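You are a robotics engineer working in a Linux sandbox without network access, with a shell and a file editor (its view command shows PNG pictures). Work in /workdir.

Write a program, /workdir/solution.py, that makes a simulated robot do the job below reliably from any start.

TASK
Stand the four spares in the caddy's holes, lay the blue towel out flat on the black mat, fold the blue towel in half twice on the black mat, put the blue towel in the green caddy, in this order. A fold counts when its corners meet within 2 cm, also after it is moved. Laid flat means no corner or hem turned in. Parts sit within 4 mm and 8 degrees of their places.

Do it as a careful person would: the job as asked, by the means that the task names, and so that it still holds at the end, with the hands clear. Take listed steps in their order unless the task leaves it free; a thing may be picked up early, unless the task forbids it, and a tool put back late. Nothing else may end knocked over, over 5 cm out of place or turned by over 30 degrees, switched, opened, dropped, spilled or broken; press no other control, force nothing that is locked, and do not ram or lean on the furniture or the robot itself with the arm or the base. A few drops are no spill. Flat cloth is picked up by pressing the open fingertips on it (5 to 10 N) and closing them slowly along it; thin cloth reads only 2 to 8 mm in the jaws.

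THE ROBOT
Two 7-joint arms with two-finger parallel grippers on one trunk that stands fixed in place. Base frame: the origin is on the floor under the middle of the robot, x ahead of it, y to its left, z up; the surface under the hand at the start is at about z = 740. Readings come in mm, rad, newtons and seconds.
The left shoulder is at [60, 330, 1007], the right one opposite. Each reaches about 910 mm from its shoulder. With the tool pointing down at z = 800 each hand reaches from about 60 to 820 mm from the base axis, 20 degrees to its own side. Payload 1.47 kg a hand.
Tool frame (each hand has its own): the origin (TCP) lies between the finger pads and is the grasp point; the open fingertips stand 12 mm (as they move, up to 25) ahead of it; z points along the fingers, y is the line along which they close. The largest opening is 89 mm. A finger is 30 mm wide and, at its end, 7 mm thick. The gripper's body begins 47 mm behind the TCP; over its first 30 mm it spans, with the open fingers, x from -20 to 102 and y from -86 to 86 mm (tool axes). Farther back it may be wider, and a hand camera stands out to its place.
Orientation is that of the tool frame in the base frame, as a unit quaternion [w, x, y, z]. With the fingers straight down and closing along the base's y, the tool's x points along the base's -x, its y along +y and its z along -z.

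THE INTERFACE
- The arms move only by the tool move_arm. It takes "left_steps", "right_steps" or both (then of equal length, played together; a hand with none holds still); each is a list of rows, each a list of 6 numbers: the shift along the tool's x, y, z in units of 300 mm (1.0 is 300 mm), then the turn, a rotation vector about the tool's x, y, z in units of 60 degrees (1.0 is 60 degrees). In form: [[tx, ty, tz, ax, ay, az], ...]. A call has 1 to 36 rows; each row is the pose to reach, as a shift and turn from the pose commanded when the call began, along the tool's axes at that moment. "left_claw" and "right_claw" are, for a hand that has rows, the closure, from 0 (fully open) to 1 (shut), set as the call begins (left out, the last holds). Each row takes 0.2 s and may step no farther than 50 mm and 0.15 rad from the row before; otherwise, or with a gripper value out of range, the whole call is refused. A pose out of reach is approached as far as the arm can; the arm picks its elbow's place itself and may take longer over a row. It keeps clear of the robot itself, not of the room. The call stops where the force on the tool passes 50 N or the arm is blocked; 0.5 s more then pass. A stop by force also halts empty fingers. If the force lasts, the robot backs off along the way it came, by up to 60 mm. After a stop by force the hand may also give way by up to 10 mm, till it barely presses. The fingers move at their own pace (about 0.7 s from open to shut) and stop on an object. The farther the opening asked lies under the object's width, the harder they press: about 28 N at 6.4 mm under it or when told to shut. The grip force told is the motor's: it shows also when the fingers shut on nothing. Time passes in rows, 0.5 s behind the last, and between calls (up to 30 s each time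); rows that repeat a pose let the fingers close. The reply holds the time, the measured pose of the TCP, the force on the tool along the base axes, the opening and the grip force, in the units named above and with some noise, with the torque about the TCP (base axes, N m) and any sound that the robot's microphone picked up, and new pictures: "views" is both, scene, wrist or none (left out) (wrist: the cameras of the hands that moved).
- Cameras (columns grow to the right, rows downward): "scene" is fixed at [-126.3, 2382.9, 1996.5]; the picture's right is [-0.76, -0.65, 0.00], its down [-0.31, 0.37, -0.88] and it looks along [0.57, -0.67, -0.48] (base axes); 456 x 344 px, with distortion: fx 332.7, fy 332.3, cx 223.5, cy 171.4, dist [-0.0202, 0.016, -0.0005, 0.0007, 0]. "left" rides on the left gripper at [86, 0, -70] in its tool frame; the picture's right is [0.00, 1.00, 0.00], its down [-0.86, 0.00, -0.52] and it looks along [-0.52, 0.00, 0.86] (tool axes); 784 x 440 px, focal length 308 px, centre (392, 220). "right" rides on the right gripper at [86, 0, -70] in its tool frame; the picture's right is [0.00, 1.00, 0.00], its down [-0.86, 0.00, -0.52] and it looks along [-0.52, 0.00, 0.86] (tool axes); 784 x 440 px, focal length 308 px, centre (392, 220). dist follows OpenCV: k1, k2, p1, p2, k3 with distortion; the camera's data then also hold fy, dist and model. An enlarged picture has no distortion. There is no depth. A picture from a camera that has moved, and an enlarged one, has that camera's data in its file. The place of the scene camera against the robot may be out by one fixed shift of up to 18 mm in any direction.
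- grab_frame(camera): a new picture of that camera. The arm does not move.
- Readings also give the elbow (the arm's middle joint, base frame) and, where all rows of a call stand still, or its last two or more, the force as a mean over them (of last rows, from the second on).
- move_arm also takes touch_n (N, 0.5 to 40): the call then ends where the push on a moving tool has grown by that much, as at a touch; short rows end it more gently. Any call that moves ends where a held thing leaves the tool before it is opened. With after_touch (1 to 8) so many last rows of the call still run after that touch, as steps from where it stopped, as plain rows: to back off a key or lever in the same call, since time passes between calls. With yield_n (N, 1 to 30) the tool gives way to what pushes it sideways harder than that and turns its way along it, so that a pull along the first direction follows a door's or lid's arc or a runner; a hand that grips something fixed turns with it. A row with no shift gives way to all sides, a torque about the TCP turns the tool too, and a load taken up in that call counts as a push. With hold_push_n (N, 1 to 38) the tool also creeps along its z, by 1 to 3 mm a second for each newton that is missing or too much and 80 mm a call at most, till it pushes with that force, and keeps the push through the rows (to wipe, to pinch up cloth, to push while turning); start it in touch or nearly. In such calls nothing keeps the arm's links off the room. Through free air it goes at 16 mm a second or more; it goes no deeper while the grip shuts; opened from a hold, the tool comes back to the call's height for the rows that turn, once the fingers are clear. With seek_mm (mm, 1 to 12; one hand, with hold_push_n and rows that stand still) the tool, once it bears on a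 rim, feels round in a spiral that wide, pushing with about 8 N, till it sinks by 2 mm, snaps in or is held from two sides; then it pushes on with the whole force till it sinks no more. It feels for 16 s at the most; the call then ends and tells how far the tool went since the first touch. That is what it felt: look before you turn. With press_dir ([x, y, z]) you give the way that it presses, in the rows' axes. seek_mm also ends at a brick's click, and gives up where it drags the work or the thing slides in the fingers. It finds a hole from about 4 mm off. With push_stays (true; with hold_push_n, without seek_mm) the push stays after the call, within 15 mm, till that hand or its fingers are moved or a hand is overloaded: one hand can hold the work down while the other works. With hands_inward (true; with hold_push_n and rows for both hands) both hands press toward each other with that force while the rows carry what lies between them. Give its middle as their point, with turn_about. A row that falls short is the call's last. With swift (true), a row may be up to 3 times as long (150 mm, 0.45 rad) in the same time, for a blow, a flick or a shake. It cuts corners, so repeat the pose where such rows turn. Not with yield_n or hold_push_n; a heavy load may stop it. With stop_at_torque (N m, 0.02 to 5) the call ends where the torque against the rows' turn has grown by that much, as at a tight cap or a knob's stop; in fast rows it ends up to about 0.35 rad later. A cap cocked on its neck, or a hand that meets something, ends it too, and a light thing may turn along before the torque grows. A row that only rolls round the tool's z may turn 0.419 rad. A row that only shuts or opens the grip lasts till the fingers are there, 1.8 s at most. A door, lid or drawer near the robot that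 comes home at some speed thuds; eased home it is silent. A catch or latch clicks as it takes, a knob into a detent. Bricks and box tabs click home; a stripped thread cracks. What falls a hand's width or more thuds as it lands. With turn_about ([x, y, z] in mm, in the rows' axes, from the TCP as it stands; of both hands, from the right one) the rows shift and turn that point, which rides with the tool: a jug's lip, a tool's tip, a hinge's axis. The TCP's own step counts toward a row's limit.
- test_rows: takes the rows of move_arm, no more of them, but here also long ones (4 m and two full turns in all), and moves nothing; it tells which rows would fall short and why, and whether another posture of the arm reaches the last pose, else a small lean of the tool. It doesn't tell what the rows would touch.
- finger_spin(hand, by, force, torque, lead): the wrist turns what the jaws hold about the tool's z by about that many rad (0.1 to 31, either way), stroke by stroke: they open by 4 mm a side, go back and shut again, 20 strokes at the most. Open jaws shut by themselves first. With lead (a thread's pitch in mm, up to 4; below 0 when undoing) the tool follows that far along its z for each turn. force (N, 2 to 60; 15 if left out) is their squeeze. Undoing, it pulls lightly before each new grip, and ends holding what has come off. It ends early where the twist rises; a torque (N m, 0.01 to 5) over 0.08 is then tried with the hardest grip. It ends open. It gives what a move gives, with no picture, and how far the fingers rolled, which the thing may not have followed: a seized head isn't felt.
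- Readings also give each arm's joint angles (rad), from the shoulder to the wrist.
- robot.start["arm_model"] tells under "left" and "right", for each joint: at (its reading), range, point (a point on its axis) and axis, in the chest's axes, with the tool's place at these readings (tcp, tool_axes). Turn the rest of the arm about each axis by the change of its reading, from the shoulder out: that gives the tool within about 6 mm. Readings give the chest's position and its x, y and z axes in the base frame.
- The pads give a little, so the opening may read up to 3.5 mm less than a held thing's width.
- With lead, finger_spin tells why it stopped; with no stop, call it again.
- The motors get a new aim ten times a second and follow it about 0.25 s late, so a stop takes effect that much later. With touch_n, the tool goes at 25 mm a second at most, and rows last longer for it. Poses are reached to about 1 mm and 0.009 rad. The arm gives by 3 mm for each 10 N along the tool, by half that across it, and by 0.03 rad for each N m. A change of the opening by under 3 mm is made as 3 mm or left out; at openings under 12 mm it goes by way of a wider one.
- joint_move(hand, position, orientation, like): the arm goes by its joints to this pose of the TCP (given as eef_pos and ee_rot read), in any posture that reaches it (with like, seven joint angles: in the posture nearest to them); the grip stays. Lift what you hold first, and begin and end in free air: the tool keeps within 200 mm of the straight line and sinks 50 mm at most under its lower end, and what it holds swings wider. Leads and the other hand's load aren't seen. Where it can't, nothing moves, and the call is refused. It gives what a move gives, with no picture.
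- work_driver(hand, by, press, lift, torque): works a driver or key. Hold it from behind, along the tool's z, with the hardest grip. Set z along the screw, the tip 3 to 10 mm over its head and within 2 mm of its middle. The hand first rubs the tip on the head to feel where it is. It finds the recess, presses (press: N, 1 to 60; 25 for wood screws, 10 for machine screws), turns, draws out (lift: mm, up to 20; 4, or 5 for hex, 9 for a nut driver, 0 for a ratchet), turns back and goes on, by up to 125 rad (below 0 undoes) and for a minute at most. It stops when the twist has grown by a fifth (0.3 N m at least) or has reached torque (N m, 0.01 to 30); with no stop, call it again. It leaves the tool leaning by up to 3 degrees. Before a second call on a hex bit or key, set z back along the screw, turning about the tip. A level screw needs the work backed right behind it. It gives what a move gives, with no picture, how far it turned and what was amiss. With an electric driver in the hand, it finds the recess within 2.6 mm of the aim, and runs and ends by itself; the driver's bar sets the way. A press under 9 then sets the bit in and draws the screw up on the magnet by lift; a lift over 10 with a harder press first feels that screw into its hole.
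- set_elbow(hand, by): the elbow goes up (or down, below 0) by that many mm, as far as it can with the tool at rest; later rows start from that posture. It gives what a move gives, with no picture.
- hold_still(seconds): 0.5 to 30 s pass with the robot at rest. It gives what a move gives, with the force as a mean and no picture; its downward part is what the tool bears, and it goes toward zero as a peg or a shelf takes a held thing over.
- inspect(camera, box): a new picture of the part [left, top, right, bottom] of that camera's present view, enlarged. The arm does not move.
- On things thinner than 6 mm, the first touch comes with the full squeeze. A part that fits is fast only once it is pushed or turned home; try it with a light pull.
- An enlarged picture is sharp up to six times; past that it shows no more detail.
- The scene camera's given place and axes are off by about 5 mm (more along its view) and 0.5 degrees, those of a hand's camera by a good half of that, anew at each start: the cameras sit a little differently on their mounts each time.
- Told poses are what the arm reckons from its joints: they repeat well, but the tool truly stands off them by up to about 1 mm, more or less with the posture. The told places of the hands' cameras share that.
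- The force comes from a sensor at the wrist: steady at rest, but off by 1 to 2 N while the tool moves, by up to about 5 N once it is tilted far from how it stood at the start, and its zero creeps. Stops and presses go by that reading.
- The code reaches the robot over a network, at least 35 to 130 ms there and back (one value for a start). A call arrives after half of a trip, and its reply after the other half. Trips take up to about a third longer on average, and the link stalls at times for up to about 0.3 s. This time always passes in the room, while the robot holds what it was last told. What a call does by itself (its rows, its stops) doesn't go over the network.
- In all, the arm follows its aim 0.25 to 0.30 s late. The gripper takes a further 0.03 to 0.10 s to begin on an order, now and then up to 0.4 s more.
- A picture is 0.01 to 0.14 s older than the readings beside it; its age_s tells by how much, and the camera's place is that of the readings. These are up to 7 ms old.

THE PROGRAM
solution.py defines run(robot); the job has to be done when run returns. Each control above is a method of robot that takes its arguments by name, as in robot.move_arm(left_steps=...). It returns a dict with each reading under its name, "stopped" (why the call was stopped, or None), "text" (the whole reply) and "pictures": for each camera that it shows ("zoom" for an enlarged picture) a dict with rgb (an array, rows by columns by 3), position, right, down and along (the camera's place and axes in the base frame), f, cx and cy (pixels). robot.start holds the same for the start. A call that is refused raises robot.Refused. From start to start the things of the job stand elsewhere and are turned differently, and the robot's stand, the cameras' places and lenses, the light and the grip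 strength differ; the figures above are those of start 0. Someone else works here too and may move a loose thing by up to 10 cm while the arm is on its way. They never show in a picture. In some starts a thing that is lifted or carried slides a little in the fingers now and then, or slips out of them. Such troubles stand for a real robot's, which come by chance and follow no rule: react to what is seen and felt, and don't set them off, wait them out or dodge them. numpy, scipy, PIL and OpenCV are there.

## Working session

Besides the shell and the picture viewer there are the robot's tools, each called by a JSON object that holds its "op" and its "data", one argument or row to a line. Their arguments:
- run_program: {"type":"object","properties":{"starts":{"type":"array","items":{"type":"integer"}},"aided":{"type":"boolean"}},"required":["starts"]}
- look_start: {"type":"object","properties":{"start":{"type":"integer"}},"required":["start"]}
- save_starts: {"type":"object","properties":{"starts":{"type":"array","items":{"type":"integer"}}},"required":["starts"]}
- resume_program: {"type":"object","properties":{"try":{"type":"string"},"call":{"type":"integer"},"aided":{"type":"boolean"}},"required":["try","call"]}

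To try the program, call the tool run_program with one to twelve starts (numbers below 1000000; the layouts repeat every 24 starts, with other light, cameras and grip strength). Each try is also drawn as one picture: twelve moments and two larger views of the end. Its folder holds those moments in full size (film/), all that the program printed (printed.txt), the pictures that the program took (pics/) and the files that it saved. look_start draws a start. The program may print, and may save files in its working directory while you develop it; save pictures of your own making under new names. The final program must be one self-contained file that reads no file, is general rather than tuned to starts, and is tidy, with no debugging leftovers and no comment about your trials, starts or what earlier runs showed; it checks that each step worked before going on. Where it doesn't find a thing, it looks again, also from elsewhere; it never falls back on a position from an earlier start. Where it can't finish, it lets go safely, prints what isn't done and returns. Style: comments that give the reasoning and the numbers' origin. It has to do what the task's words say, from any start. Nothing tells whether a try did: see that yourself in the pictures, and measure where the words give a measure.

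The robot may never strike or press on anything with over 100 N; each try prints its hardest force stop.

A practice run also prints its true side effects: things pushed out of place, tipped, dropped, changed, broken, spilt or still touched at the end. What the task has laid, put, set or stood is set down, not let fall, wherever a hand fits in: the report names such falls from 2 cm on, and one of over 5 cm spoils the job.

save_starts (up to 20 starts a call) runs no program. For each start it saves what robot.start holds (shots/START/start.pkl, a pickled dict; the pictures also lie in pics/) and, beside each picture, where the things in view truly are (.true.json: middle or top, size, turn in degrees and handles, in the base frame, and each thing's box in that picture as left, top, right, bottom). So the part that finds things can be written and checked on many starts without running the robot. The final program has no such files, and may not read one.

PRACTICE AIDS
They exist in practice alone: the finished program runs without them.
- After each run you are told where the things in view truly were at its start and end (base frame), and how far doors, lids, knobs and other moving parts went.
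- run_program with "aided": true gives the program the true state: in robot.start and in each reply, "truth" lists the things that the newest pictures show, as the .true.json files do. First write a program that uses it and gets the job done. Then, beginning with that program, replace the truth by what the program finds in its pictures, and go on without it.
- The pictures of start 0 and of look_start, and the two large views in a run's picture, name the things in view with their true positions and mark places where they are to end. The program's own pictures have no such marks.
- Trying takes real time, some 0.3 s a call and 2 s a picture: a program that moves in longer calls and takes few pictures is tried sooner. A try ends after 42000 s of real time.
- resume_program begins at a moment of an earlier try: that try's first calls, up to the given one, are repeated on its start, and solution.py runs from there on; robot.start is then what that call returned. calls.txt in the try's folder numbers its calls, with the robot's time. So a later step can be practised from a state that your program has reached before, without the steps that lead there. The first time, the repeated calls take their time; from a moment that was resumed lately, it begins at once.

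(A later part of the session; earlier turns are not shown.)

{"op": "run_program", "data": {
  "starts": [1000,1001,1002,1003,1004,1005,1006,1007,1008,1009,1010,1011]
}}

```text
start 1000: the program ran to its end; ended at 6013 s after 3214 calls; force stops 0; side effects: none; picture: runs/124_start1000/film.png
truly, at the start (base frame, mm): grease pot middle [586.0, -29.0, 770.0], turned -60.0 degrees; oil phial middle [626.0, -98.0, 785.0], turned -75.0 degrees; plug carton middle [687.0, -224.0, 780.0], turned -81.0 degrees; tube spanner middle [734.0, -140.0, 778.0], turned -128.0 degrees; blue towel middle [727.0, 218.0, 759.0], its own corners [[699.0, 221.0, 741.0], [672.0, 152.0, 765.0], [665.0, 182.0, 772.0], [830.0, 277.0, 741.0]], 23% lying open; black mat top [690.0, -85.0, 743.0], turned -90.0 degrees; green caddy top [648.0, -405.0, 744.0], turned -90.0 degrees; green caddy middle [675.0, -405.0, 757.0], turned -90.0 degrees
truly, at the end (base frame, mm): grease pot middle [796.0, -341.0, 771.0], turned -76.0 degrees; oil phial middle [796.0, -392.0, 786.0], turned -84.0 degrees; plug carton middle [795.0, -433.0, 781.0], turned -90.0 degrees; tube spanner middle [795.0, -474.0, 779.0], turned -157.0 degrees; blue towel middle [560.0, -76.0, 740.0], its own corners [[662.0, -257.0, 745.0], [481.0, -246.0, 693.0], [477.0, 105.0, 708.0], [669.0, 85.0, 744.0]], 79% lying open; black mat top [690.0, -85.0, 743.0], turned -90.0 degrees; green caddy top [648.0, -405.0, 744.0], turned -90.0 degrees; green caddy middle [675.0, -405.0, 757.0], turned -90.0 degrees
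Trying again: a move was stopped (stopped in row 3 (right hand): the held thing left the tool; the commanded pose is now the measured one).
Trying again: the folded towel could not be gripped.
Trying again: the layers lie too far askew.
Trying again: a move was stopped (stopped in row 1 (right hand): the held thing left the tool; the commanded pose is now the measured one).
Trying again: a move was stopped (stopped in row 1 (right hand): the held thing left the tool; the commanded pose is now the measured one).
Trying again: the folded towel could not be gripped.
Trying again: the folded towel could not be gripped.
Trying again: the left hand has no cloth in it.
Trying again: a move was stopped (stopped in row 7 (left hand): the held thing left the tool; the commanded pose is now the measured one).
Trying again: the folded towel could not be gripped.
Trying again: the corners lie 21 mm apart.
Trying again: a move was stopped (stopped in row 1 (right hand): the held thing left the tool; the commanded pose is now the measured one).
Trying again: the towel would not lie flat.
Giving up: the time is up. Not done: laying the towel flat, folding the towel twice, putting the towel in the caddy.

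start 1001: the program ran to its end; ended at 3430 s after 1848 calls; force stops 0; side effects: none; picture: runs/124_start1001/film.png
truly, at the start (base frame, mm): grease pot middle [589.0, -27.0, 770.0], turned -93.0 degrees; oil phial middle [714.0, -96.0, 785.0], turned -78.0 degrees; plug carton middle [695.0, -189.0, 780.0], turned -120.0 degrees; tube spanner middle [689.0, -240.0, 778.0], turned -114.0 degrees; blue towel middle [727.0, 218.0, 759.0], its own corners [[699.0, 221.0, 741.0], [672.0, 152.0, 765.0], [665.0, 182.0, 772.0], [830.0, 277.0, 741.0]], 23% lying open; black mat top [690.0, -85.0, 743.0], turned -90.0 degrees; green caddy top [648.0, -405.0, 744.0], turned -90.0 degrees
truly, at the end (base frame, mm): grease pot middle [795.0, -342.0, 771.0], turned -103.0 degrees; oil phial middle [795.0, -392.0, 786.0], turned -89.0 degrees; plug carton middle [795.0, -434.0, 781.0], turned -90.0 degrees; tube spanner middle [795.0, -475.0, 779.0], turned 166.0 degrees; blue towel middle [650.0, -411.0, 750.0], its own corners [[564.0, -347.0, 754.0], [574.0, -347.0, 748.0], [575.0, -348.0, 753.0], [576.0, -342.0, 754.0]], 26% lying open; black mat top [690.0, -85.0, 743.0], turned -90.0 degrees; green caddy top [648.0, -405.0, 744.0], turned -90.0 degrees; green caddy middle [675.0, -405.0, 757.0], turned -90.0 degrees
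Trying again: the corners lie 31 mm apart.
Trying again: the folded towel could not be gripped.
Trying again: the left hand did not reach [470.   7. 911.].
Trying again: the left hand did not reach [710.  72. 788.].
Trying again: the right hand did not reach [ 610.   70. 1103.].
Trying again: the right hand did not reach [ 610.   70. 1103.].
Trying again: a move was stopped (stopped in row 1 (left hand): the held thing left the tool; the commanded pose is now the measured one).
Trying again: the folded towel could not be gripped.
The job is done.

start 1002: the program ran to its end; ended at 6188 s after 3136 calls; force stops 0; side effects: none; picture: runs/124_start1002/film.png
truly, at the start (base frame, mm): grease pot middle [747.0, -139.0, 770.0], turned -97.0 degrees; oil phial middle [660.0, -145.0, 785.0], turned -76.0 degrees; plug carton middle [686.0, -212.0, 780.0], turned -85.0 degrees; tube spanner middle [609.0, -142.0, 778.0], turned -120.0 degrees; blue towel middle [727.0, 218.0, 759.0], its own corners [[699.0, 221.0, 741.0], [672.0, 152.0, 765.0], [665.0, 182.0, 772.0], [830.0, 277.0, 741.0]], 23% lying open; black mat top [690.0, -85.0, 743.0], turned -90.0 degrees; green caddy top [648.0, -405.0, 744.0], turned -90.0 degrees
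truly, at the end (base frame, mm): grease pot middle [796.0, -341.0, 771.0], turned -108.0 degrees; oil phial middle [795.0, -391.0, 786.0], turned -85.0 degrees; plug carton middle [795.0, -434.0, 781.0], turned -90.0 degrees; tube spanner middle [796.0, -474.0, 779.0], turned -150.0 degrees; blue towel middle [637.0, -74.0, 748.0], its own corners [[699.0, 9.0, 751.0], [704.0, 1.0, 749.0], [693.0, 10.0, 753.0], [697.0, 13.0, 744.0]], 25% lying open; black mat top [690.0, -85.0, 743.0], turned -90.0 degrees; green caddy top [648.0, -405.0, 744.0], turned -90.0 degrees
Trying again: the corners lie 20 mm apart.
Trying again: the corners lie 23 mm apart.
Trying again: a move was stopped (stopped in row 1 (right hand): the held thing left the tool; the commanded pose is now the measured one).
Trying again: a move was stopped (stopped in row 13 (left hand): the held thing left the tool; the commanded pose is now the measured one).
Trying again: the corners lie 25 mm apart.
Trying again: the corners lie 39 mm apart.
Trying again: the folded towel could not be gripped.
Trying again: the right hand has no cloth in it.
Trying again: the corners lie 19 mm apart.
Giving up: the time is up. Not done: folding the towel twice, putting the towel in the caddy.

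start 1003: the program ran to its end; ended at 2254 s after 1193 calls; force stops 0; side effects: none; picture: runs/124_start1003/film.png
truly, at the start (base frame, mm): grease pot middle [679.0, -54.0, 770.0], turned -61.0 degrees; oil phial middle [674.0, -121.0, 785.0], turned -125.0 degrees; plug carton middle [685.0, -195.0, 780.0], turned -120.0 degrees; tube spanner middle [608.0, -235.0, 778.0], turned -90.0 degrees; blue towel middle [727.0, 218.0, 759.0], its own corners [[699.0, 221.0, 741.0], [672.0, 152.0, 765.0], [665.0, 182.0, 772.0], [830.0, 277.0, 741.0]], 23% lying open; black mat top [690.0, -85.0, 743.0], turned -90.0 degrees; green caddy top [648.0, -405.0, 744.0], turned -90.0 degrees
truly, at the end (base frame, mm): grease pot middle [795.0, -340.0, 771.0], turned -31.0 degrees; oil phial middle [794.0, -391.0, 786.0], turned -135.0 degrees; plug carton middle [796.0, -434.0, 781.0], turned -180.0 degrees; tube spanner middle [796.0, -474.0, 779.0], turned -110.0 degrees; blue towel middle [648.0, -413.0, 749.0], its own corners [[563.0, -357.0, 746.0], [574.0, -366.0, 748.0], [557.0, -359.0, 759.0], [565.0, -355.0, 745.0]], 25% lying open; black mat top [690.0, -85.0, 743.0], turned -90.0 degrees; green caddy top [648.0, -405.0, 744.0], turned -90.0 degrees; green caddy middle [675.0, -405.0, 757.0], turned -90.0 degrees
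Trying again: a move was stopped (stopped in row 1 (right hand): the held thing left the tool; the commanded pose is now the measured one).
Trying again: the left hand has no cloth in it.
Trying again: too little of the towel is over the edge.
The job is done.

start 1004: the program ran to its end; ended at 6027 s after 3041 calls; force stops 0; side effects: none; picture: runs/124_start1004/film.png
truly, at the start (base frame, mm): grease pot middle [593.0, -143.0, 770.0], turned -111.0 degrees; oil phial middle [715.0, -130.0, 785.0], turned -65.0 degrees; plug carton middle [743.0, -186.0, 780.0], turned -61.0 degrees; tube spanner middle [590.0, -204.0, 778.0], turned -57.0 degrees; blue towel middle [727.0, 218.0, 759.0], its own corners [[699.0, 221.0, 741.0], [672.0, 152.0, 765.0], [665.0, 182.0, 772.0], [830.0, 277.0, 741.0]], 23% lying open; black mat top [690.0, -85.0, 743.0], turned -90.0 degrees; green caddy top [648.0, -405.0, 744.0], turned -90.0 degrees
truly, at the end (base frame, mm): grease pot middle [795.0, -341.0, 771.0], turned -127.0 degrees; oil phial middle [795.0, -391.0, 786.0], turned -78.0 degrees; plug carton middle [795.0, -434.0, 781.0], turned -90.0 degrees; tube spanner middle [794.0, -474.0, 779.0], turned -73.0 degrees; blue towel middle [630.0, -86.0, 747.0], its own corners [[517.0, -263.0, 746.0], [727.0, -217.0, 763.0], [717.0, 95.0, 763.0], [520.0, 61.0, 756.0]], 80% lying open; black mat top [690.0, -85.0, 743.0], turned -90.0 degrees; green caddy middle [675.0, -405.0, 757.0], turned -90.0 degrees
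Trying again: a move was stopped (stopped in row 3 (right hand): the held thing left the tool; the commanded pose is now the measured one).
Trying again: a move was stopped (stopped in row 3 (right hand): the held thing left the tool; the commanded pose is now the measured one).
Trying again: the corners lie 22 mm apart.
Trying again: the folded towel could not be gripped.
Trying again: the layers lie too far askew.
Trying again: a move was stopped (stopped in row 1 (right hand): the held thing left the tool; the commanded pose is now the measured one).
Trying again: a move was stopped (stopped in row 1 (right hand): the held thing left the tool; the commanded pose is now the measured one).
Trying again: the right hand has no cloth in it.
Trying again: the right hand has no cloth in it.
Trying again: the right hand has no cloth in it.
Trying again: the right hand has no cloth in it.
Trying again: the towel would not lie flat.
Giving up: the time is up. Not done: laying the towel flat, folding the towel twice, putting the towel in the caddy.

start 1005: the program ran to its end; ended at 3131 s after 1649 calls; force stops 0; side effects: none; picture: runs/124_start1005/film.png
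truly, at the start (base frame, mm): grease pot middle [597.0, -22.0, 770.0], turned -73.0 degrees; oil phial middle [684.0, -98.0, 785.0], turned -107.0 degrees; plug carton middle [639.0, -207.0, 780.0], turned -96.0 degrees; tube spanner middle [749.0, -205.0, 778.0], turned -53.0 degrees; blue towel middle [727.0, 218.0, 759.0], its own corners [[699.0, 221.0, 741.0], [672.0, 152.0, 765.0], [665.0, 182.0, 772.0], [830.0, 277.0, 741.0]], 23% lying open; black mat top [690.0, -85.0, 743.0], turned -90.0 degrees; green caddy top [648.0, -405.0, 744.0], turned -90.0 degrees; green caddy middle [675.0, -405.0, 757.0], turned -90.0 degrees
truly, at the end (base frame, mm): grease pot middle [796.0, -341.0, 771.0], turned -83.0 degrees; oil phial middle [795.0, -390.0, 786.0], turned -117.0 degrees; plug carton middle [795.0, -434.0, 781.0], turned -89.0 degrees; tube spanner middle [795.0, -474.0, 779.0], turned -83.0 degrees; blue towel middle [652.0, -412.0, 749.0], its own corners [[571.0, -346.0, 753.0], [569.0, -352.0, 746.0], [571.0, -350.0, 745.0], [569.0, -351.0, 753.0]], 26% lying open; black mat top [690.0, -85.0, 743.0], turned -90.0 degrees; green caddy top [648.0, -405.0, 744.0], turned -90.0 degrees; green caddy middle [675.0, -405.0, 757.0], turned -90.0 degrees
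Trying again: the left hand has no cloth in it.
Trying again: a move was stopped (stopped in row 1 (left hand): the held thing left the tool; the commanded pose is now the measured one).
Trying again: a move was stopped (stopped in row 1 (right hand): the held thing left the tool; the commanded pose is now the measured one).
Trying again: the corners lie 18 mm apart.
Trying again: the left hand has no cloth in it.
Trying again: the corners lie 38 mm apart.
Trying again: a corner has turned under.
The job is done.

start 1006: the program ran to its end; ended at 762 s after 433 calls; force stops 0; side effects: none; picture: runs/124_start1006/film.png
truly, at the start (base frame, mm): grease pot middle [664.0, -43.0, 770.0], turned -50.0 degrees; oil phial middle [722.0, -187.0, 785.0], turned -96.0 degrees; plug carton middle [649.0, -165.0, 780.0], turned -115.0 degrees; tube spanner middle [636.0, -214.0, 778.0], turned -108.0 degrees; blue towel middle [727.0, 218.0, 759.0], its own corners [[699.0, 221.0, 741.0], [672.0, 152.0, 765.0], [665.0, 182.0, 772.0], [830.0, 277.0, 741.0]], 23% lying open; black mat top [690.0, -85.0, 743.0], turned -90.0 degrees; green caddy top [648.0, -405.0, 744.0], turned -90.0 degrees
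truly, at the end (base frame, mm): grease pot middle [795.0, -341.0, 771.0], turned -60.0 degrees; oil phial middle [795.0, -391.0, 786.0], turned -106.0 degrees; plug carton middle [796.0, -433.0, 781.0], turned -90.0 degrees; tube spanner middle [795.0, -474.0, 779.0], turned -178.0 degrees; blue towel middle [651.0, -413.0, 748.0], its own corners [[571.0, -351.0, 748.0], [574.0, -344.0, 748.0], [570.0, -348.0, 753.0], [569.0, -349.0, 745.0]], 25% lying open; black mat top [690.0, -85.0, 743.0], turned -90.0 degrees; green caddy top [648.0, -405.0, 744.0], turned -90.0 degrees; green caddy middle [675.0, -405.0, 757.0], turned -90.0 degrees
The job is done.

start 1007: the program ran to its end; ended at 4198 s after 2233 calls; force stops 0; side effects: none; picture: runs/124_start1007/film.png
truly, at the start (base frame, mm): grease pot middle [605.0, -60.0, 770.0], turned -112.0 degrees; oil phial middle [683.0, -120.0, 785.0], turned -62.0 degrees; plug carton middle [679.0, -190.0, 780.0], turned -114.0 degrees; tube spanner middle [659.0, -234.0, 778.0], turned -102.0 degrees; blue towel middle [727.0, 218.0, 759.0], its own corners [[699.0, 221.0, 741.0], [672.0, 152.0, 765.0], [665.0, 182.0, 772.0], [830.0, 277.0, 741.0]], 23% lying open; black mat top [690.0, -85.0, 743.0], turned -90.0 degrees; green caddy top [648.0, -405.0, 744.0], turned -90.0 degrees; green caddy middle [675.0, -405.0, 757.0], turned -90.0 degrees
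truly, at the end (base frame, mm): grease pot middle [796.0, -341.0, 771.0], turned -123.0 degrees; oil phial middle [794.0, -391.0, 786.0], turned -72.0 degrees; plug carton middle [794.0, -434.0, 781.0], turned 180.0 degrees; tube spanner middle [794.0, -475.0, 779.0], turned 177.0 degrees; blue towel middle [650.0, -412.0, 749.0], its own corners [[575.0, -345.0, 748.0], [574.0, -347.0, 749.0], [565.0, -350.0, 754.0], [573.0, -346.0, 747.0]], 26% lying open; black mat top [690.0, -85.0, 743.0], turned -90.0 degrees; green caddy top [648.0, -405.0, 744.0], turned -90.0 degrees; green caddy middle [675.0, -405.0, 757.0], turned -90.0 degrees
Trying again: the corners lie 17 mm apart.
Trying again: the corners lie 24 mm apart.
Trying again: the corners lie 20 mm apart.
Trying again: the left hand has no cloth in it.
Trying again: the left hand did not reach [ 592.  108. 1113.].
Trying again: the corners lie 21 mm apart.
Trying again: the right hand has no cloth in it.
Trying again: the right hand has no cloth in it.
Trying again: the folded towel could not be gripped.
Trying again: the right hand has no cloth in it.
The job is done.

start 1008: the program ran to its end; ended at 827 s after 473 calls; force stops 0; side effects: none; picture: runs/124_start1008/film.png
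truly, at the start (base frame, mm): grease pot middle [671.0, -43.0, 770.0], turned -97.0 degrees; oil phial middle [623.0, -106.0, 785.0], turned -69.0 degrees; plug carton middle [727.0, -104.0, 780.0], turned -80.0 degrees; tube spanner middle [583.0, -192.0, 778.0], turned -89.0 degrees; blue towel middle [727.0, 218.0, 759.0], its own corners [[699.0, 221.0, 741.0], [672.0, 152.0, 765.0], [665.0, 182.0, 772.0], [830.0, 277.0, 741.0]], 23% lying open; black mat top [690.0, -85.0, 743.0], turned -90.0 degrees; green caddy top [648.0, -405.0, 744.0], turned -90.0 degrees; green caddy middle [675.0, -405.0, 757.0], turned -90.0 degrees
truly, at the end (base frame, mm): grease pot middle [795.0, -340.0, 771.0], turned -118.0 degrees; oil phial middle [795.0, -390.0, 786.0], turned -79.0 degrees; plug carton middle [794.0, -434.0, 781.0], turned -89.0 degrees; tube spanner middle [796.0, -474.0, 779.0], turned -120.0 degrees; blue towel middle [649.0, -412.0, 749.0], its own corners [[565.0, -352.0, 748.0], [570.0, -350.0, 748.0], [569.0, -350.0, 745.0], [567.0, -348.0, 753.0]], 25% lying open; black mat top [690.0, -85.0, 743.0], turned -90.0 degrees; green caddy top [648.0, -405.0, 744.0], turned -90.0 degrees; green caddy middle [675.0, -405.0, 757.0], turned -90.0 degrees
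Trying again: the plug carton does not stand in its hole.
The job is done.

start 1009: the program ran to its end; ended at 3193 s after 1716 calls; force stops 0; side effects: none; picture: runs/124_start1009/film.png
truly, at the start (base frame, mm): grease pot middle [620.0, -47.0, 770.0], turned -89.0 degrees; oil phial middle [707.0, -102.0, 785.0], turned -69.0 degrees; plug carton middle [709.0, -173.0, 780.0], turned -66.0 degrees; tube spanner middle [586.0, -175.0, 778.0], turned -71.0 degrees; blue towel middle [727.0, 218.0, 759.0], its own corners [[699.0, 221.0, 741.0], [672.0, 152.0, 765.0], [665.0, 182.0, 772.0], [830.0, 277.0, 741.0]], 23% lying open; black mat top [690.0, -85.0, 743.0], turned -90.0 degrees; green caddy top [648.0, -405.0, 744.0], turned -90.0 degrees; green caddy middle [675.0, -405.0, 757.0], turned -90.0 degrees
truly, at the end (base frame, mm): grease pot middle [796.0, -340.0, 771.0], turned -100.0 degrees; oil phial middle [795.0, -390.0, 786.0], turned -79.0 degrees; plug carton middle [795.0, -435.0, 781.0], turned -90.0 degrees; tube spanner middle [795.0, -475.0, 779.0], turned -99.0 degrees; blue towel middle [653.0, -410.0, 749.0], its own corners [[574.0, -348.0, 745.0], [572.0, -348.0, 755.0], [567.0, -349.0, 754.0], [573.0, -350.0, 746.0]], 25% lying open; black mat top [690.0, -85.0, 743.0], turned -90.0 degrees; green caddy top [648.0, -405.0, 744.0], turned -90.0 degrees; green caddy middle [675.0, -405.0, 757.0], turned -90.0 degrees
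Trying again: a move was stopped (stopped in row 1 (right hand): the held thing left the tool; the commanded pose is now the measured one).
Trying again: a layer was left behind.
Trying again: the left hand has no cloth in it.
Trying again: a move was stopped (stopped in row 1 (right hand): the held thing left the tool; the commanded pose is now the measured one).
Trying again: the corners lie 19 mm apart.
Trying again: a move was stopped (stopped in row 1 (left hand): the held thing left the tool; the commanded pose is now the measured one).
The job is done.

start 1010: the program ran to its end; ended at 6023 s after 3266 calls; force stops 0; side effects: none; picture: runs/124_start1010/film.png
truly, at the start (base frame, mm): grease pot middle [667.0, 8.0, 770.0], turned -114.0 degrees; oil phial middle [695.0, -90.0, 785.0], turned -99.0 degrees; plug carton middle [683.0, -198.0, 780.0], turned -113.0 degrees; tube spanner middle [627.0, -121.0, 778.0], turned -95.0 degrees; blue towel middle [727.0, 218.0, 759.0], its own corners [[699.0, 221.0, 741.0], [672.0, 152.0, 765.0], [665.0, 182.0, 772.0], [830.0, 277.0, 741.0]], 23% lying open; black mat top [690.0, -85.0, 743.0], turned -90.0 degrees; green caddy top [648.0, -405.0, 744.0], turned -90.0 degrees
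truly, at the end (base frame, mm): grease pot middle [795.0, -340.0, 771.0], turned -123.0 degrees; oil phial middle [796.0, -391.0, 786.0], turned -109.0 degrees; plug carton middle [795.0, -433.0, 781.0], turned -90.0 degrees; tube spanner middle [795.0, -475.0, 779.0], turned -126.0 degrees; blue towel middle [615.0, -117.0, 745.0], its own corners [[679.0, 79.0, 756.0], [457.0, 15.0, 722.0], [538.0, -311.0, 743.0], [780.0, -252.0, 744.0]], 93% lying open; black mat top [690.0, -85.0, 743.0], turned -90.0 degrees; green caddy top [648.0, -405.0, 744.0], turned -90.0 degrees; green caddy middle [675.0, -405.0, 757.0], turned -90.0 degrees
Trying again: the corners lie 26 mm apart.
Trying again: a move was stopped (stopped in row 23 (right hand): the held thing left the tool; the commanded pose is now the measured one).
Trying again: the folded towel could not be gripped.
Trying again: the folded towel could not be gripped.
Trying again: the left hand has no cloth in it.
Trying again: the left hand has no cloth in it.
Trying again: the left hand has no cloth in it.
Trying again: the corners lie 22 mm apart.
Trying again: the right hand has no cloth in it.
Trying again: the corners lie 23 mm apart.
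Trying again: the corners lie 23 mm apart.
Trying again: a move was stopped (stopped in row 1 (right hand): the held thing left the tool; the commanded pose is now the measured one).
Trying again: the towel would not lie flat.
Giving up: the time is up. Not done: laying the towel flat, folding the towel twice, putting the towel in the caddy.

start 1011: the program ran to its end; ended at 4908 s after 2631 calls; force stops 0; side effects: none; picture: runs/124_start1011/film.png
truly, at the start (base frame, mm): grease pot middle [676.0, -16.0, 770.0], turned -111.0 degrees; oil phial middle [718.0, -226.0, 785.0], turned -101.0 degrees; plug carton middle [743.0, -152.0, 780.0], turned -83.0 degrees; tube spanner middle [608.0, -121.0, 778.0], turned -63.0 degrees; blue towel middle [727.0, 218.0, 759.0], its own corners [[699.0, 221.0, 741.0], [672.0, 152.0, 765.0], [665.0, 182.0, 772.0], [830.0, 277.0, 741.0]], 23% lying open; green caddy top [648.0, -405.0, 744.0], turned -90.0 degrees; green caddy middle [675.0, -405.0, 757.0], turned -90.0 degrees
truly, at the end (base frame, mm): grease pot middle [796.0, -341.0, 771.0], turned -121.0 degrees; oil phial middle [794.0, -390.0, 786.0], turned -102.0 degrees; plug carton middle [795.0, -433.0, 781.0], turned -90.0 degrees; tube spanner middle [795.0, -475.0, 779.0], turned -94.0 degrees; blue towel middle [654.0, -417.0, 749.0], its own corners [[573.0, -358.0, 753.0], [573.0, -354.0, 750.0], [567.0, -355.0, 752.0], [583.0, -345.0, 751.0]], 26% lying open; black mat top [690.0, -85.0, 743.0], turned -90.0 degrees; green caddy top [648.0, -405.0, 744.0], turned -90.0 degrees; green caddy middle [675.0, -405.0, 757.0], turned -90.0 degrees
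Trying again: a corner has turned under.
Trying again: the folded towel could not be gripped.
Trying again: the right hand has no cloth in it.
Trying again: the corners lie 19 mm apart.
Trying again: the corners lie 34 mm apart.
Trying again: the corners lie 28 mm apart.
Trying again: the layers lie too far askew.
Trying again: a corner has turned under.
The job is done.
```

```bash
cd /workdir && ls runs/124_start1000 && ls runs/124_start1000/pics | wc -l && ls runs/124_start1000/pics | head -8 && head -c 1500 runs/124_start1000/calls.txt && ls dev && cat src/dbg.py
```

```text
calls.txt
film
film.png
pics
printed.txt
solution.py
588
000_left.json
000_left.png
000_right.json
000_right.png
000_scene.json
000_scene.png
004_left.json
004_left.png
1 4.4 s joint_move
2 8.9 s joint_move
3 9.0 s grab_frame
4 9.1 s grab_frame
5 11.4 s move_arm
6 12.4 s move_arm
7 12.5 s grab_frame
8 12.7 s grab_frame
9 13.9 s move_arm
10 13.9 s grab_frame
11 16.6 s move_arm
12 16.7 s grab_frame
13 19.7 s move_arm
14 19.8 s grab_frame
15 23.2 s move_arm
16 23.3 s grab_frame
17 24.6 s move_arm
18 27.9 s move_arm
19 27.9 s grab_frame
20 29.0 s move_arm
21 30.4 s move_arm
22 33.9 s move_arm
23 34.0 s grab_frame
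24 35.5 s move_arm
25 36.8 s move_arm
26 38.8 s move_arm
27 40.7 s move_arm
28 41.7 s move_arm
29 43.0 s move_arm
30 44.3 s move_arm
31 44.4 s grab_frame
32 47.4 s move_arm
33 47.5 s grab_frame
34 50.4 s move_arm
35 50.4 s grab_frame
36 51.7 s move_arm
37 55.5 s move_arm
38 55.6 s grab_frame
39 57.0 s move_arm
40 58.3 s move_arm
41 59.4 s move_arm
42 60.3 s move_arm
43 62.5 s move_arm
44 62.6 s grab_frame
45 65.3 s move_arm
46 65.4 s grab_frame
47 68.3 s move_arm
48 68.4 s grab_frame
49 71.2 s move_arm
50 71.3 s grab_frame
51 72.5 s move_arm
52 76.2 s move_arm
53 76.3 s grab_frame
54 77.4 s move_arm
55 78.7 s move_arm
56 82.1 s move_arm
57 82.2 s grab_frame
58 83.7 s move_arm
59 85.0 s move_arm
60 87.0 s move_arm
61 88.3 s move_arm
62 90.3 s move_arm
63 92.6 s move_arm
64 93.6 s move_arm
65 95.1 s move_arm
66 96.4 s move_arm
67 96.5 s grab_frame
68 99.2 s move_arm
69 99.3 s grab_frame
70 101.5 s move_arm
71 101.6 s grab_frame
72 102.8 s move_arm
73 105.9 s move_arm
74 106.0 s grab_frame
75 107.1 s move_arm
76 108.5 s move_arm
77 109.8 sboth.sh
boxes.py
c1.py
c2.py
c3.py
c4.py
crop.py
cz.py
e1.py
e10.py
e11.py
e12.py
e13.py
e14.py
e15.py
e16.py
e17.py
e18.py
e19.py
e2.py
e20.py
e21.py
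e22.py
e23.py
e24.py
e25.py
e26.py
e27.py
e28.py
e29.py
e3.py
e30.py
e31.py
e32.py
e33.py
e4.py
e5.py
e6.py
e7.py
e8.py
e9.py
f1.py
f2.py
f3.py
f4.py
f5.py
f6.py
f7.py
f8.py
fm.py
in1.py
k1.py
k10.py
k11.py
k12.py
k13.py
k14.py
k15.py
k16.py
k17.py
k18.py
k19.py
k2.py
k20.py
k21.py
k22.py
k23.py
k24.py
k3.py
k4.py
k5.py
k6.py
k7.py
k8.py
k9.py
kin.py
lay.py
lg.py
lib0.py
lib1.py
lib2.py
m1.py
m2.py
m3.py
m4.py
mk.sh
mock.py
n.sh
nf.py
nf2.py
nil.py
old_d1_air.py
old_d2_air.py
old_d2_pleat.py
old_d4_pageturn.py
p1.py
p10.py
p2.py
p3.py
p4.py
p5.py
p6.py
p7.py
p8.py
p9.py
pc.py
ph.py
pin.py
pol.py
pp.py
s2.py
seq.py
sh.py
sim.py
sl.py
sp.py
st.py
sub.py
t1.py
tb.py
tb2.py
tb3.py
tc.py
te.py
tp.py
tv.py
viz.py
zq.py
zs.py


# ---- development hooks
import time, pickle
np.set_printoptions(precision=1, suppress=True, linewidth=200)
TRUTH = {}; DBG = dict(rounds=20, n=0, calls=0, elbow=0, t0=time.time(), verbose=False, rig=None, log=[])
def dbg_truth(reply, count=0):
    DBG['calls'] += count
    for t in reply.get('truth', None) or []:
        TRUTH[t['name'] + ('T' if 'top' in t else '')] = t
def dbg_call(rig, control):
    DBG['rig'] = rig; DBG['calls'] += 1; dbg_truth(rig.reply)
    e = rig.reply['right_elbow'][1]
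    if rig.stopped and 'as was asked' not in rig.stopped and 'touch' not in rig.stopped and 'push' not in rig.stopped: note('STOP', rig.stopped[:150], rig.position('right'), rig.position('left'))
    if e < -385 and e < DBG['elbow'] - 3: DBG['elbow'] = e; note('ELBOW', e, rig.position('right'))
    if DBG['verbose']: note(control, *[(rig.position(h), rig.opening(h), np.round(rig.reply[h + '_joint angles'], 1).tolist()) for h in HANDS], str(rig.stopped)[:60])
def say(*a):
    print('%.0f' % (DBG['rig'].reply['clock'] if DBG['rig'] else 0), *[round(float(x), 1) if isinstance(x, (float, np.floating)) else x for x in a])
def note(*a):
    with open('notes.txt', 'a') as f: print('%.0f #%d' % (DBG['rig'].reply['clock'] if DBG['rig'] else 0, DBG['calls']), *[round(float(x), 1) if isinstance(x, (float, np.floating)) else x for x in a], file=f)
def corners():
    t = TRUTH.get('blue towel'); return t and np.array(t['own_corners'])
def towel(tag=''):
    c = corners()
    if c is not None: note('TOWEL', tag, c.astype(int).tolist(), int(TRUTH['blue towel']['top_z']))
def keep(view, name='', marks=(), lines=(), true=True):
    o = np.ascontiguousarray(view.rgb.clip(0, 255).astype(np.uint8)[:, :, ::-1])
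    for p in marks: cv2.circle(o, tuple(map(int, view.pixels(p))), 4, (0, 255, 255), 1)
    for l in lines: cv2.polylines(o, [view.pixels(l).astype(np.int32)], True, (0, 255, 0), 1)
    if true and corners() is not None:
        for i, p in enumerate(corners()):
            q = tuple(map(int, np.clip(view.pixels(p), -99, 999))); cv2.circle(o, q, 2, (0, 0, 255), 1); cv2.putText(o, str(i), (q[0] + 4, q[1]), 0, 0.45, (0, 0, 255))
    DBG['n'] += 1; cv2.putText(o, '%d %s t=%.0f' % (DBG['n'], name, DBG['rig'].reply['clock'] if DBG['rig'] else 0), (10, 22), 0, 0.7, (0, 255, 0), 2)
    cv2.imwrite('top%03d.png' % DBG['n'], o)
    DBG['log'].append((name, view.eye, view.axes, view.rgb.clip(0, 255).astype(np.uint8), dict(TRUTH), (view.focal, view.middle)))
def scene(name='', at=(590, -20, 950.), size=330):
    robot = DBG['rig'].robot
    if 'sview' not in DBG:
        p = robot.start.get('pictures', {}).get('scene')
        if p is None: p = robot.grab_frame(camera='scene')['pictures']['scene']; DBG['calls'] += 1
        DBG['sview'] = View(p)
    v = DBG['sview']; u = v.pixels(at); k = v.focal * size / distance(at, v.eye)
    r = robot.inspect(camera='scene', box=[int(u[0] - k * 1.3), int(u[1] - k), int(min(456, u[0] + k * 1.3)), int(u[1] + k)]); dbg_truth(r, 1); keep(View(r['pictures']['zoom']), name); towel(name)
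def dbg_end():
    pickle.dump(DBG['log'], open('log.pkl', 'wb')); say('real', time.time() - DBG['t0'])
ARM={'left': {'at': [0.47717, -0.08604, 0.0384, 2.06123, 0.00349, 1.16658, -2.62759], 'range': [[-3.05433, 3.05433], [-2.02458, 2.05949], [-3.05433, 3.05433], [-0.05236, 3.15905], [-3.05433, 3.05433], [-1.65806, 3.10669], [-3.05433, 3.05433]], 'point': [[60.0, 330.0, 0.0], [60.0, 330.0, 0.0], [37.6, 341.6, 291.9], [83.2, 315.8, 296.4], [383.8, 145.7, 232.9], [383.8, 145.7, 232.9], [449.9, 108.4, 135.8]], 'axis': [[0.0, 0.0, -1.0], [0.4592, 0.8883, 0.0], [0.0763, -0.0394, -0.9963], [0.4928, 0.8701, 0.0033], [-0.8005, 0.4519, 0.3936], [0.4916, 0.8708, 0.0], [0.0002, -0.0002, 1.0]], 'slides': [False, False, False, False, False, False, False], 'tcp': [449.9, 108.4, -14.0], 'tool_axes': [[-1.0, 0.0, 0.0002], [0.0, 1.0, 0.0002], [-0.0002, 0.0002, -1.0]]}, 'right': {'at': [-1.53135, -0.50702, 1.34809, 1.95913, 0.51103, 1.33884, 2.79846], 'range': [[-3.05433, 3.05433], [-2.02458, 2.05949], [-3.05433, 3.05433], [-0.05236, 3.15905], [-3.05433, 3.05433], [-1.65806, 3.10669], [-3.05433, 3.05433]], 'point': [[60.0, -330.0, 0.0], [60.0, -330.0, 0.0], [54.4, -187.8, 256.1], [105.9, -195.9, 261.8], [447.2, -277.6, 248.2], [447.2, -277.6, 248.2], [518.7, -302.8, 151.1]], 'axis': [[0.0, 0.0, 1.0], [0.9992, 0.0395, 0.0], [-0.0192, 0.4852, 0.8742], [0.1871, 0.8606, -0.4736], [0.9163, -0.3267, -0.2318], [0.3364, 0.9417, 0.0024], [-0.001, 0.003, -1.0]], 'slides': [False, False, False, False, False, False, False], 'tcp': [518.5, -302.4, 1.3], 'tool_axes': [[-1.0, -0.0001, 0.001], [-0.0001, 1.0, 0.003], [-0.001, 0.003, -1.0]]}, 'chest': [0.1, -0.1, 1007.1]}
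def dbg_start(robot):
    robot.start.setdefault('arm_model', ARM); robot.start.setdefault('chest position', ARM['chest']); dbg_truth(robot.start)

def resumed(robot, setup=None):
    rig = Rig(robot); DBG['rig'] = rig
    if setup:
        note('SETUP', repr(setup))
        rig.shift = {h: np.array(v) for h, v in setup['shift'].items()}; rig.gains = {h: np.array(v) for h, v in setup['gains'].items()}
        return rig, Bench(Box(np.array(setup['mat'][0]), *setup['mat'][1:]), 480.)
    rig.reply = robot.hold_still(seconds=0.5); rig.grip(HANDS, WIDE); DBG['calls'] += 3
    robot.start['pictures'] = {h: robot.grab_frame(camera=h)['pictures'][h] for h in HANDS}
    return rig, set_up(rig)
LAYOUTS={0: [450, 108, 993], 1: [438, 150, 1000], 2: [380, 98, 1082], 3: [454, 89, 1003], 4: [451, 103, 1027], 5: [446, 125, 1059], 6: [432, 165, 1026], 7: [434, 160, 1036], 8: [382, 90, 1074], 9: [366, 138, 1079], 10: [382, 84, 1070], 11: [492, 89, 1039], 12: [376, 108, 1070], 13: [372, 124, 1080], 14: [446, 123, 1058], 15: [440, 145, 1003], 16: [383, 84, 1084], 17: [445, 127, 1018], 18: [451, 103, 1027], 19: [452, 99, 1052], 20: [442, 136, 1036], 21: [448, 115, 980], 22: [384, 78, 1083], 23: [438, 149, 1040]}
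def layout(robot): return min(LAYOUTS, key=lambda k: distance(LAYOUTS[k], robot.start['left_eef_pos']))

def gap_between(P): return max(distance(p, q) for p in P for q in P)
def resumed_any(robot):
    """SETUPS: {clock: (name, setup)}"""
    name, setup = SETUPS[min(SETUPS, key=lambda c: abs(c - robot.start['clock']))]
    DBG['name'] = name; return resumed(robot, setup)

def show_grips(shape, grips):
    p = 'top%03d.png' % DBG['n']; o = cv2.imread(p); P = lambda q: tuple(map(int, shape.view.pixels(q)))
    for h, (q, R) in grips.items():
        q = at_height(q, CLOTH)
        for sg in (1, -1): cv2.line(o, P(q + sg * 24 * R[:, 1] + 15 * R[:, 0]), P(q + sg * 24 * R[:, 1] - 15 * R[:, 0]), (255, 0, 255), 2)
    cv2.imwrite(p, o)

def zoom(rig, hand, name, box=(232, 100, 552, 340)):
    r = rig.robot.inspect(camera=hand, box=list(box)); dbg_truth(r, 1); keep(View(r['pictures']['zoom'], rig.shift[hand], rig.gains[hand]), name); towel(name)
def gaps(tag):
    c = corners()
    if c is None: return
    pairs = ((0, 3), (1, 2)) if tag == 'fold1' else list(combinations(range(4), 2))
    g = max(distance(c[a], c[b]) for a, b in pairs); h = max(distance(c[a, :2], c[b, :2]) for a, b in pairs)
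    note('GAP', tag, g, h, (c - c.mean(0)).astype(int).tolist()); DBG.setdefault('gaps', []).append('%s %d/%d' % (tag, g, h))
def why(rig):
    odd = [l for l in rig.reply['text'].split(chr(10)) if not l.startswith(('clock', 'left_', 'right_', 'chest', 'left joints', 'right joints', 'truth'))]
    return [(rig.position(h), rig.joints(h).round(1).tolist()) for h in HANDS], odd

def ordered():
    """true corners NL NR FL FR (as they lay flat)"""
    c = corners()
    if 'order' not in DBG: DBG['order'] = sorted(range(4), key=lambda k: (c[k, 0] > c[:, 0].mean(), -c[k, 1]))
    return c[DBG['order']]
def state(tag):
    if corners() is None: return note('ST', tag)
    c = ordered(); note('ST', tag, 'N', (c[0] - c[1]).astype(int).tolist(), 'F', (c[2] - c[3]).astype(int).tolist(), c.astype(int).tolist())
def zoom_at(rig, hand, point, half, name):
    p, R = rig.pose(hand); l = np.radians(LOOK_DOWN)
    A = R @ np.array([[0, 1, 0], [-np.cos(l), 0, -np.sin(l)], [-np.sin(l), 0, np.cos(l)]]).T
    q = (point - p - R @ CAMERA) @ A; u = np.array([392, 220]) + 308 * q[:2] / q[2]; k = 308 * half / q[2]
    box = [int(max(0, u[0] - k)), int(max(0, u[1] - k)), int(min(784, u[0] + k)), int(min(440, u[1] + k))]
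    if box[2] - box[0] < 8 or box[3] - box[1] < 8: return
    r = rig.robot.inspect(camera=hand, box=box); dbg_truth(r, 1); v = View(r['pictures']['zoom'], rig.shift[hand], rig.gains[hand]); keep(v, name); return v
def observer(rig, point):
    R = tool(-90, 66, 0)
    p, _ = looking(at_height(point, MAT + 165) + [0, 360, 0], R); note('obs', p)
    rig.posture('left', (p + [0, 0, 100], tool(-70, 10, 0)))
    rig.move({'left': (p, R)}, WIDE, rest=1)
```

```bash
cd /workdir && cat runs/124_start1000/pics/004_left.json; grep -h -i "scrape\|bite" runs/123_*/notes.txt | head -50; grep -h "Trying\|Giving" runs/123_*/printed.txt | sed 's/[0-9]\+/N/g' | sort | uniq -c | sort -rn; diff src_bak5/d_4fold.py src/d_4fold.py
```

```text
{"position": [599.7, 199.3, 1173.4], "right": [0.0018, -1.0, 0.0006], "down": [-1.0, -0.0018, 0.0001], "along": [-0.0001, -0.0006, -1.0], "f": 307.7, "cx": 392.0, "cy": 220.0, "age_s": 0.027}749 #441 ST scraped 15 6.4 N [-5, -29, 9] F [7, -6, 0] [[702, -15, 759], [707, 14, 750], [706, 8, 744], [699, 14, 744]]
589 #338 ST scraped 15 6.0 N [3, 1, -2] F [-3, 0, 2] [[713, 2, 749], [710, 1, 751], [699, 7, 746], [702, 7, 744]]
1048 #589 ST scraped 15 4.3 N [-9, 6, -2] F [-2, 2, 1] [[698, 5, 755], [707, -1, 757], [702, 4, 745], [704, 2, 744]]
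859 #498 ST scraped 15 6.4 N [1, 1, -7] F [-1, -1, 4] [[720, 5, 747], [719, 4, 754], [713, 9, 748], [714, 10, 744]]
810 #471 ST scraped 15 4.5 N [-1, 9, -4] F [6, -7, 5] [[724, -1, 751], [725, -10, 755], [719, -6, 749], [713, 1, 744]]
1971 #1066 ST scraped 15 2.4 N [13, 2, 0] F [-5, 0, 3] [[714, 7, 755], [701, 5, 755], [694, 7, 747], [699, 7, 744]]
578 #356 ST scraped 15 4.5 N [-6, -2, -2] F [4, -6, 2] [[707, 6, 751], [713, 8, 753], [710, 3, 746], [706, 9, 744]]
1522 #852 ST scraped 15 6.0 N [13, 2, -9] F [13, 0, 7] [[722, 7, 748], [709, 5, 757], [716, 11, 751], [703, 11, 744]]
633 #378 ST scraped 15 5.6 N [2, -3, -2] F [0, 2, 2] [[720, -3, 750], [718, 0, 752], [710, 6, 747], [710, 4, 745]]
1004 #582 ST scraped 15 5.6 N [4, -1, -3] F [-2, 0, 1] [[713, 5, 749], [709, 6, 752], [701, 10, 747], [703, 10, 746]]
660 #386 ST scraped 15 4.3 N [-1, -3, -3] F [-1, -6, 2] [[711, 1, 745], [712, 4, 748], [704, 1, 746], [705, 7, 744]]
1318 #743 ST scraped 15 6.0 N [17, -10, 0] F [-11, 9, 8] [[710, -3, 755], [693, 7, 755], [691, 15, 752], [702, 6, 744]]
632 #377 ST scraped 15 6.1 N [-1, -2, -2] F [1, -4, 1] [[714, 3, 749], [715, 5, 751], [710, 2, 748], [709, 6, 747]]
1091 #633 ST scraped 15 0.0 N [-3, -22, 0] F [1, 7, 4] [[703, -16, 756], [706, 6, 756], [698, -15, 748], [697, -22, 744]]
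1117 #653 ST scraped 19 1.7 N [-2, -23, 0] F [1, 8, 3] [[705, -15, 755], [707, 8, 755], [698, -14, 747], [697, -22, 744]]
1147 #673 ST scraped 23 4.1 N [-2, -23, 0] F [1, 8, 3] [[706, -14, 755], [708, 9, 755], [698, -14, 747], [697, -22, 744]]
781 #433 ST scraped 15 6.3 N [8, -3, -6] F [0, -4, 2] [[722, 8, 746], [714, 11, 752], [711, 6, 746], [711, 10, 744]]
1207 #666 ST scraped 15 6.1 N [6, 3, -10] F [0, -2, 2] [[706, 11, 747], [700, 8, 757], [698, 9, 746], [698, 11, 744]]
      9 Trying again: the corners lie N mm apart.
      9 Trying again: a move was stopped (stopped in row N (right hand): the held thing left the tool; the commanded pose is now the measured one).
      8 Trying again: the oil phial does not stand in its hole.
      3 Giving up: the towel would not lie flat. Not done: laying the towel flat, folding the towel twice, putting the towel in the caddy.
      2 Trying again: a move was stopped (stopped in row N (right hand): the arm was blocked (forearm on something outside); the commanded pose is now the measured one).
      2 Trying again: a move was stopped (stopped in row N (left hand): the held thing left the tool; the commanded pose is now the measured one).
      1 Trying again: the right hand has no cloth in it.
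      1 Trying again: the left hand has no cloth in it.
      1 Trying again: the halves would not match.
      1 Trying again: the grease pot is not between the fingers.
      1 Trying again: the grease pot did not go into its hole.
      1 Trying again: a move was stopped (stopped in row N (right hand): the arm was blocked; the commanded pose is now the measured one).
      1 Giving up: the towel would not stay folded. Not done: laying the towel flat, folding the towel twice, putting the towel in the caddy.
      1 Giving up: the towel would not stay folded. Not done: folding the towel twice, putting the towel in the caddy.
7c7
< OVERHANG = 27
---
> OVERHANG = 29
10a11
> MEETING = 20                             # the task's limit for the gap between corners
12,15c13,16
< # Gripped by its closed side, the folded towel's upper half draws back by 12 mm, and on the way it
< # shifts 8 mm to the left. So it is given half of that as a lead, ahead and to the right.
< LEAD = (6, -4)
< LIMITS = (99,)
---
> BLUNT = 10.5                             # a curled corner falls up to 9 mm short of its point, a dog-ear more
> # Gripped by its closed side, the folded towel's upper half draws back by about 6 mm, and on the way it
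> # shifts as much to the left. So it is given half of that as a lead, ahead and to the right.
> LEAD = (3, -3)
50,52c51,53
<     top, others = locate_tips(close_ups(rig, frame), frame)
<     state('tips %s %s' % (DBG.get('stage'), np.round([top] + others, 1).tolist()))  #DBG
<     return top, others
---
>     tips = locate_tips(close_ups(rig, frame), frame)
>     state('tips %s %s' % (DBG.get('stage'), np.round([tips.top] + tips.others, 1).tolist())); note('blunt', tips.blunt)  #DBG
>     return tips
60c61
<     hems = np.mean([trace_layers(view, rays) for view in close_ups(rig, frame)], 0)[:, :20, 1].mean(1)
---
>     hems = np.mean([trace_layers(view, rays)[:2] for view in close_ups(rig, frame)], 0)[:, :20, 1].mean(1)
93,94c94,95
< def slide_corner(rig, frame, tip, shift):
<     """Slides the top layer by its corner; it springs back by 2 mm."""
---
> def slide_corner(rig, frame, layers, tip, shift):
>     """Slides the top layer by its corner. It springs back by a millimetre for each layer of the pile."""
98c99
<     slide(rig, frame._replace(centre=tip).point(-22, -16), shift + 2 * unit(shift))
---
>     slide(rig, frame._replace(centre=tip).point(-22, -16), shift + layers * unit(shift))
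106c107
<         top, others = find_tips(rig, frame)
---
>         top, others, blunt = find_tips(rig, frame)
110,111c111,112
<         curled = [tip for tip in (bottom, top) if again and tip[2] > CLOTH + CURL]
<         if not curled:
---
>         curled = [tip for tip in (bottom, top) if tip[2] > CLOTH + CURL or tip is top and blunt > BLUNT]
>         if not (again and curled):
114a116,117
>     if blunt > BLUNT:
>         raise Setback('a corner has turned under')
129c132
<             top = find_tips(rig, frame)[0]
---
>             top = find_tips(rig, frame).top
132c135
<             slide_corner(rig, frame, top, bottom - top)
---
>             slide_corner(rig, frame, 2, top, bottom - top)
136,137c139,142
< def gap_between(tips):
<     return max(distance(*pair) for pair in combinations(tips, 2))
---
> def gap_of(tips, *hidden):
>     """The greatest distance between two corners. A blunt one is less surely placed, and counts for more."""
>     pairs = combinations([tips.top, *tips.others, *hidden], 2)
>     return max(distance(*pair) for pair in pairs) + 2 * max(tips.blunt - 7, 0)
148c153
<     goal = frame._replace(centre=lowest).point(*LEAD)
---
>     goal, second = frame._replace(centre=lowest).point(*LEAD), at_height(lowest, CLOTH + 3)
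150c155
<         top, others = find_tips(rig, frame)
---
>         top, others, blunt = tips = find_tips(rig, frame)
153c158
<         if again and irons and top[2] > CLOTH + 3 + CURL:
---
>         if again and irons and (top[2] > CLOTH + 3 + CURL or blunt > BLUNT):
157c162,163
<             slide_corner(rig, frame, top, goal - upper)
---
>             slide_corner(rig, frame, 4, top, goal - upper)
>             second = second + 0.4 * at_height(goal - upper, 0)      # the second layer may come along unseen
160c166
<     gap = gap_between([top, *others, at_height(lowest, CLOTH)])
---
>     gap = gap_of(tips, at_height(lowest, CLOTH), second)
169c175
<     slide is kept short, and the lowest corner is taken to be where it was seen at first.
---
>     slide is kept short, and as it may hide a corner it is not trusted to gain more than 7 mm.
171,180c177,185
<     frame, lowest = open_corner(pile, 4), None
<     for again in (True, False):
<         top, others = find_tips(rig, frame)
<         if lowest is None:
<             lowest = at_height(max([top, *others], key=lambda tip: tip @ toward(frame.heading)), CLOTH + 1)
<         gap = gap_between([top, *others, lowest])
<         gaps('%s(%d)' % (DBG.get('stage'), gap))  #DBG
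<         if not again or gap < 14.5 or distance(top[:2], lowest[:2]) < 8:
<             return gap
<         slide_corner(rig, frame, top, 0.6 * (lowest - top))
---
>     frame = open_corner(pile, 4)
>     top, others, _ = tips = find_tips(rig, frame)
>     lowest = at_height(max([top, *others], key=lambda tip: tip @ toward(frame.heading)), CLOTH + 1)
>     gap = gap_of(tips, lowest)
>     gaps('%s(%d)' % (DBG.get('stage'), gap))  #DBG
>     if gap < 15.5 or distance(top[:2], lowest[:2]) < 8:
>         return gap
>     slide_corner(rig, frame, 4, top, 0.55 * (lowest - top))
>     return max(gap_of(find_tips(rig, frame), lowest), gap - 7)
211c216,217
<     hands = HANDS
---
>     # A crumpled corner reads 10 mm. That does no harm on the right, where it is only the end of the first fold.
>     hands, most = HANDS, {'left': 6, 'right': 12}
221c227
<             hands = [hand for hand in hands if not EMPTY < rig.opening(hand) < 6]     # a crumpled corner reads 10 mm
---
>             hands = [hand for hand in hands if not EMPTY < rig.opening(hand) < most[hand]]
260c266
<     rig.move({hand: [by_faces(hand, ends[hand] + [ahead, 0, up], pitch) for ahead, up, pitch in ((25, 22, 85), (25, 100, 70))]
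---
>     rig.move({hand: [by_faces(hand, ends[hand] + [ahead, 0, up], pitch) for ahead, up, pitch in ((16, 26, 88), (20, 100, 70))]
272c278
<     for bite in DBG.get('bites', (20, 25, 15)):
---
>     for bite in (15, 19, 23):
277,278d282
<         if DBG.get('flatten'):
<             press_on(rig, side + 5 * toward(pile.heading), 20, pile.heading - 90); rig.rise('right', 50); side = side - 2 * toward(pile.heading)
281c285
<         if 3.2 < rig.opening('right') < 6.5 or bite == DBG['bites'][-1] and rig.opening('right') > 2.3:
---
>         if rig.opening('right') > 3.2:                # four layers read 4 mm or more, the outer two alone up to 2.7
318c322
<     """Takes the towel out of the caddy again, if it is there; returns where it was let go."""
---
>     """Takes the towel out of the caddy again, if there is enough of it to pinch; returns where it was let go."""
320c324,325
<     if shape is None:
---
>     spots = [floor.point(ahead, left) for ahead in range(-40, 41, 10) for left in range(-30, 61, 10)]
>     if shape is None or max(map(shape.depth, spots)) < PINCH / 2:
322d326
<     spots = [floor.point(ahead, left) for ahead in range(-60, 41, 10) for left in range(-30, 31, 10)]
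324c328,330
<     rig.move({'right': (at_height(rig.position('right'), MAT + 360), None)})
---
>     # Rising any higher over the caddy, the forearm would meet the wall.
>     rig.move({'right': [(at_height(rig.position('right'), MAT + 170), None),
>                         outstretched('right', floor.point(-40, floor.width / 2 + 70, MAT + 320), 20)]})
336a343,352
> def fold_twice(rig, bench, shape):
>     """Returns the rectangle round the folded towel, and its corners' gap."""
>     half = fold_once(rig, bench, shape)
>     corner, hem = match_hems(rig, bench, half)
>     half = Box.around(look_closely(rig, half.centre, 2).outline)
>     pile = fold_again(rig, bench, half, corner, hem)
>     DBG['stage'] = 'pile'  #DBG
>     return pile, square_up(rig, pile, corner)
> 
> 
338c354
<     """Spreads, folds and stows the towel; whatever goes wrong after the spreading, it starts afresh."""
---
>     """Spreads, folds and stows the towel. A fold cannot be undone neatly, so after a bad one it starts afresh."""
340,349c356,357
<     for limit in LIMITS:
<         done[1:] = []
<         try:
<             held, floor = floor and fetch_back(rig, floor) or held, None
<         except Setback as setback:
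<             recover(rig, bench, setback)
<             continue
<         shape = spread(rig, bench, held)
<         done.append(STEPS[1])
<         DBG.pop('order', 0); state('flat')  #DBG
---
>     while rig.time_used() < 1:
>         del done[1:]
351,356c359,367
<             half = fold_once(rig, bench, shape)
<             corner, hem = match_hems(rig, bench, half)
<             half = Box.around(look_closely(rig, half.centre, 2).outline)
<             pile = fold_again(rig, bench, half, corner, hem)
<             DBG['stage'] = 'pile'  #DBG
<             check_gap(square_up(rig, pile, corner), limit)
---
>             if floor:
>                 held, floor = fetch_back(rig, floor) or held, None
>             shape = spread(rig, bench, held)
>             done.append(STEPS[1])
>             DBG.pop('order', 0); state('flat')  #DBG
>             # A gap is measured to about 3.5 mm. Less of that is kept in hand as the time runs out.
>             limit = MEETING - 3.5 + 2.5 * rig.time_used()
>             pile, gap = fold_twice(rig, bench, shape)
>             check_gap(gap, limit)
359,362c370,373
<             note('floor', floor)  #DBG
<             DBG['stage'] = 'caddy'  #DBG
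<             check_gap(tidy_up(rig, stow(rig, pile, floor)), limit)
<             look_into(rig, floor)  #DBG
---
>             note('floor', floor); DBG['stage'] = 'caddy'  #DBG
>             gap = tidy_up(rig, stow(rig, pile, floor))
>             gaps('end(%d)' % gap)  #DBG
>             check_gap(gap, limit)
367c378
<     raise Setback('the towel would not stay folded')
---
>     raise Setback('the time is up')
```

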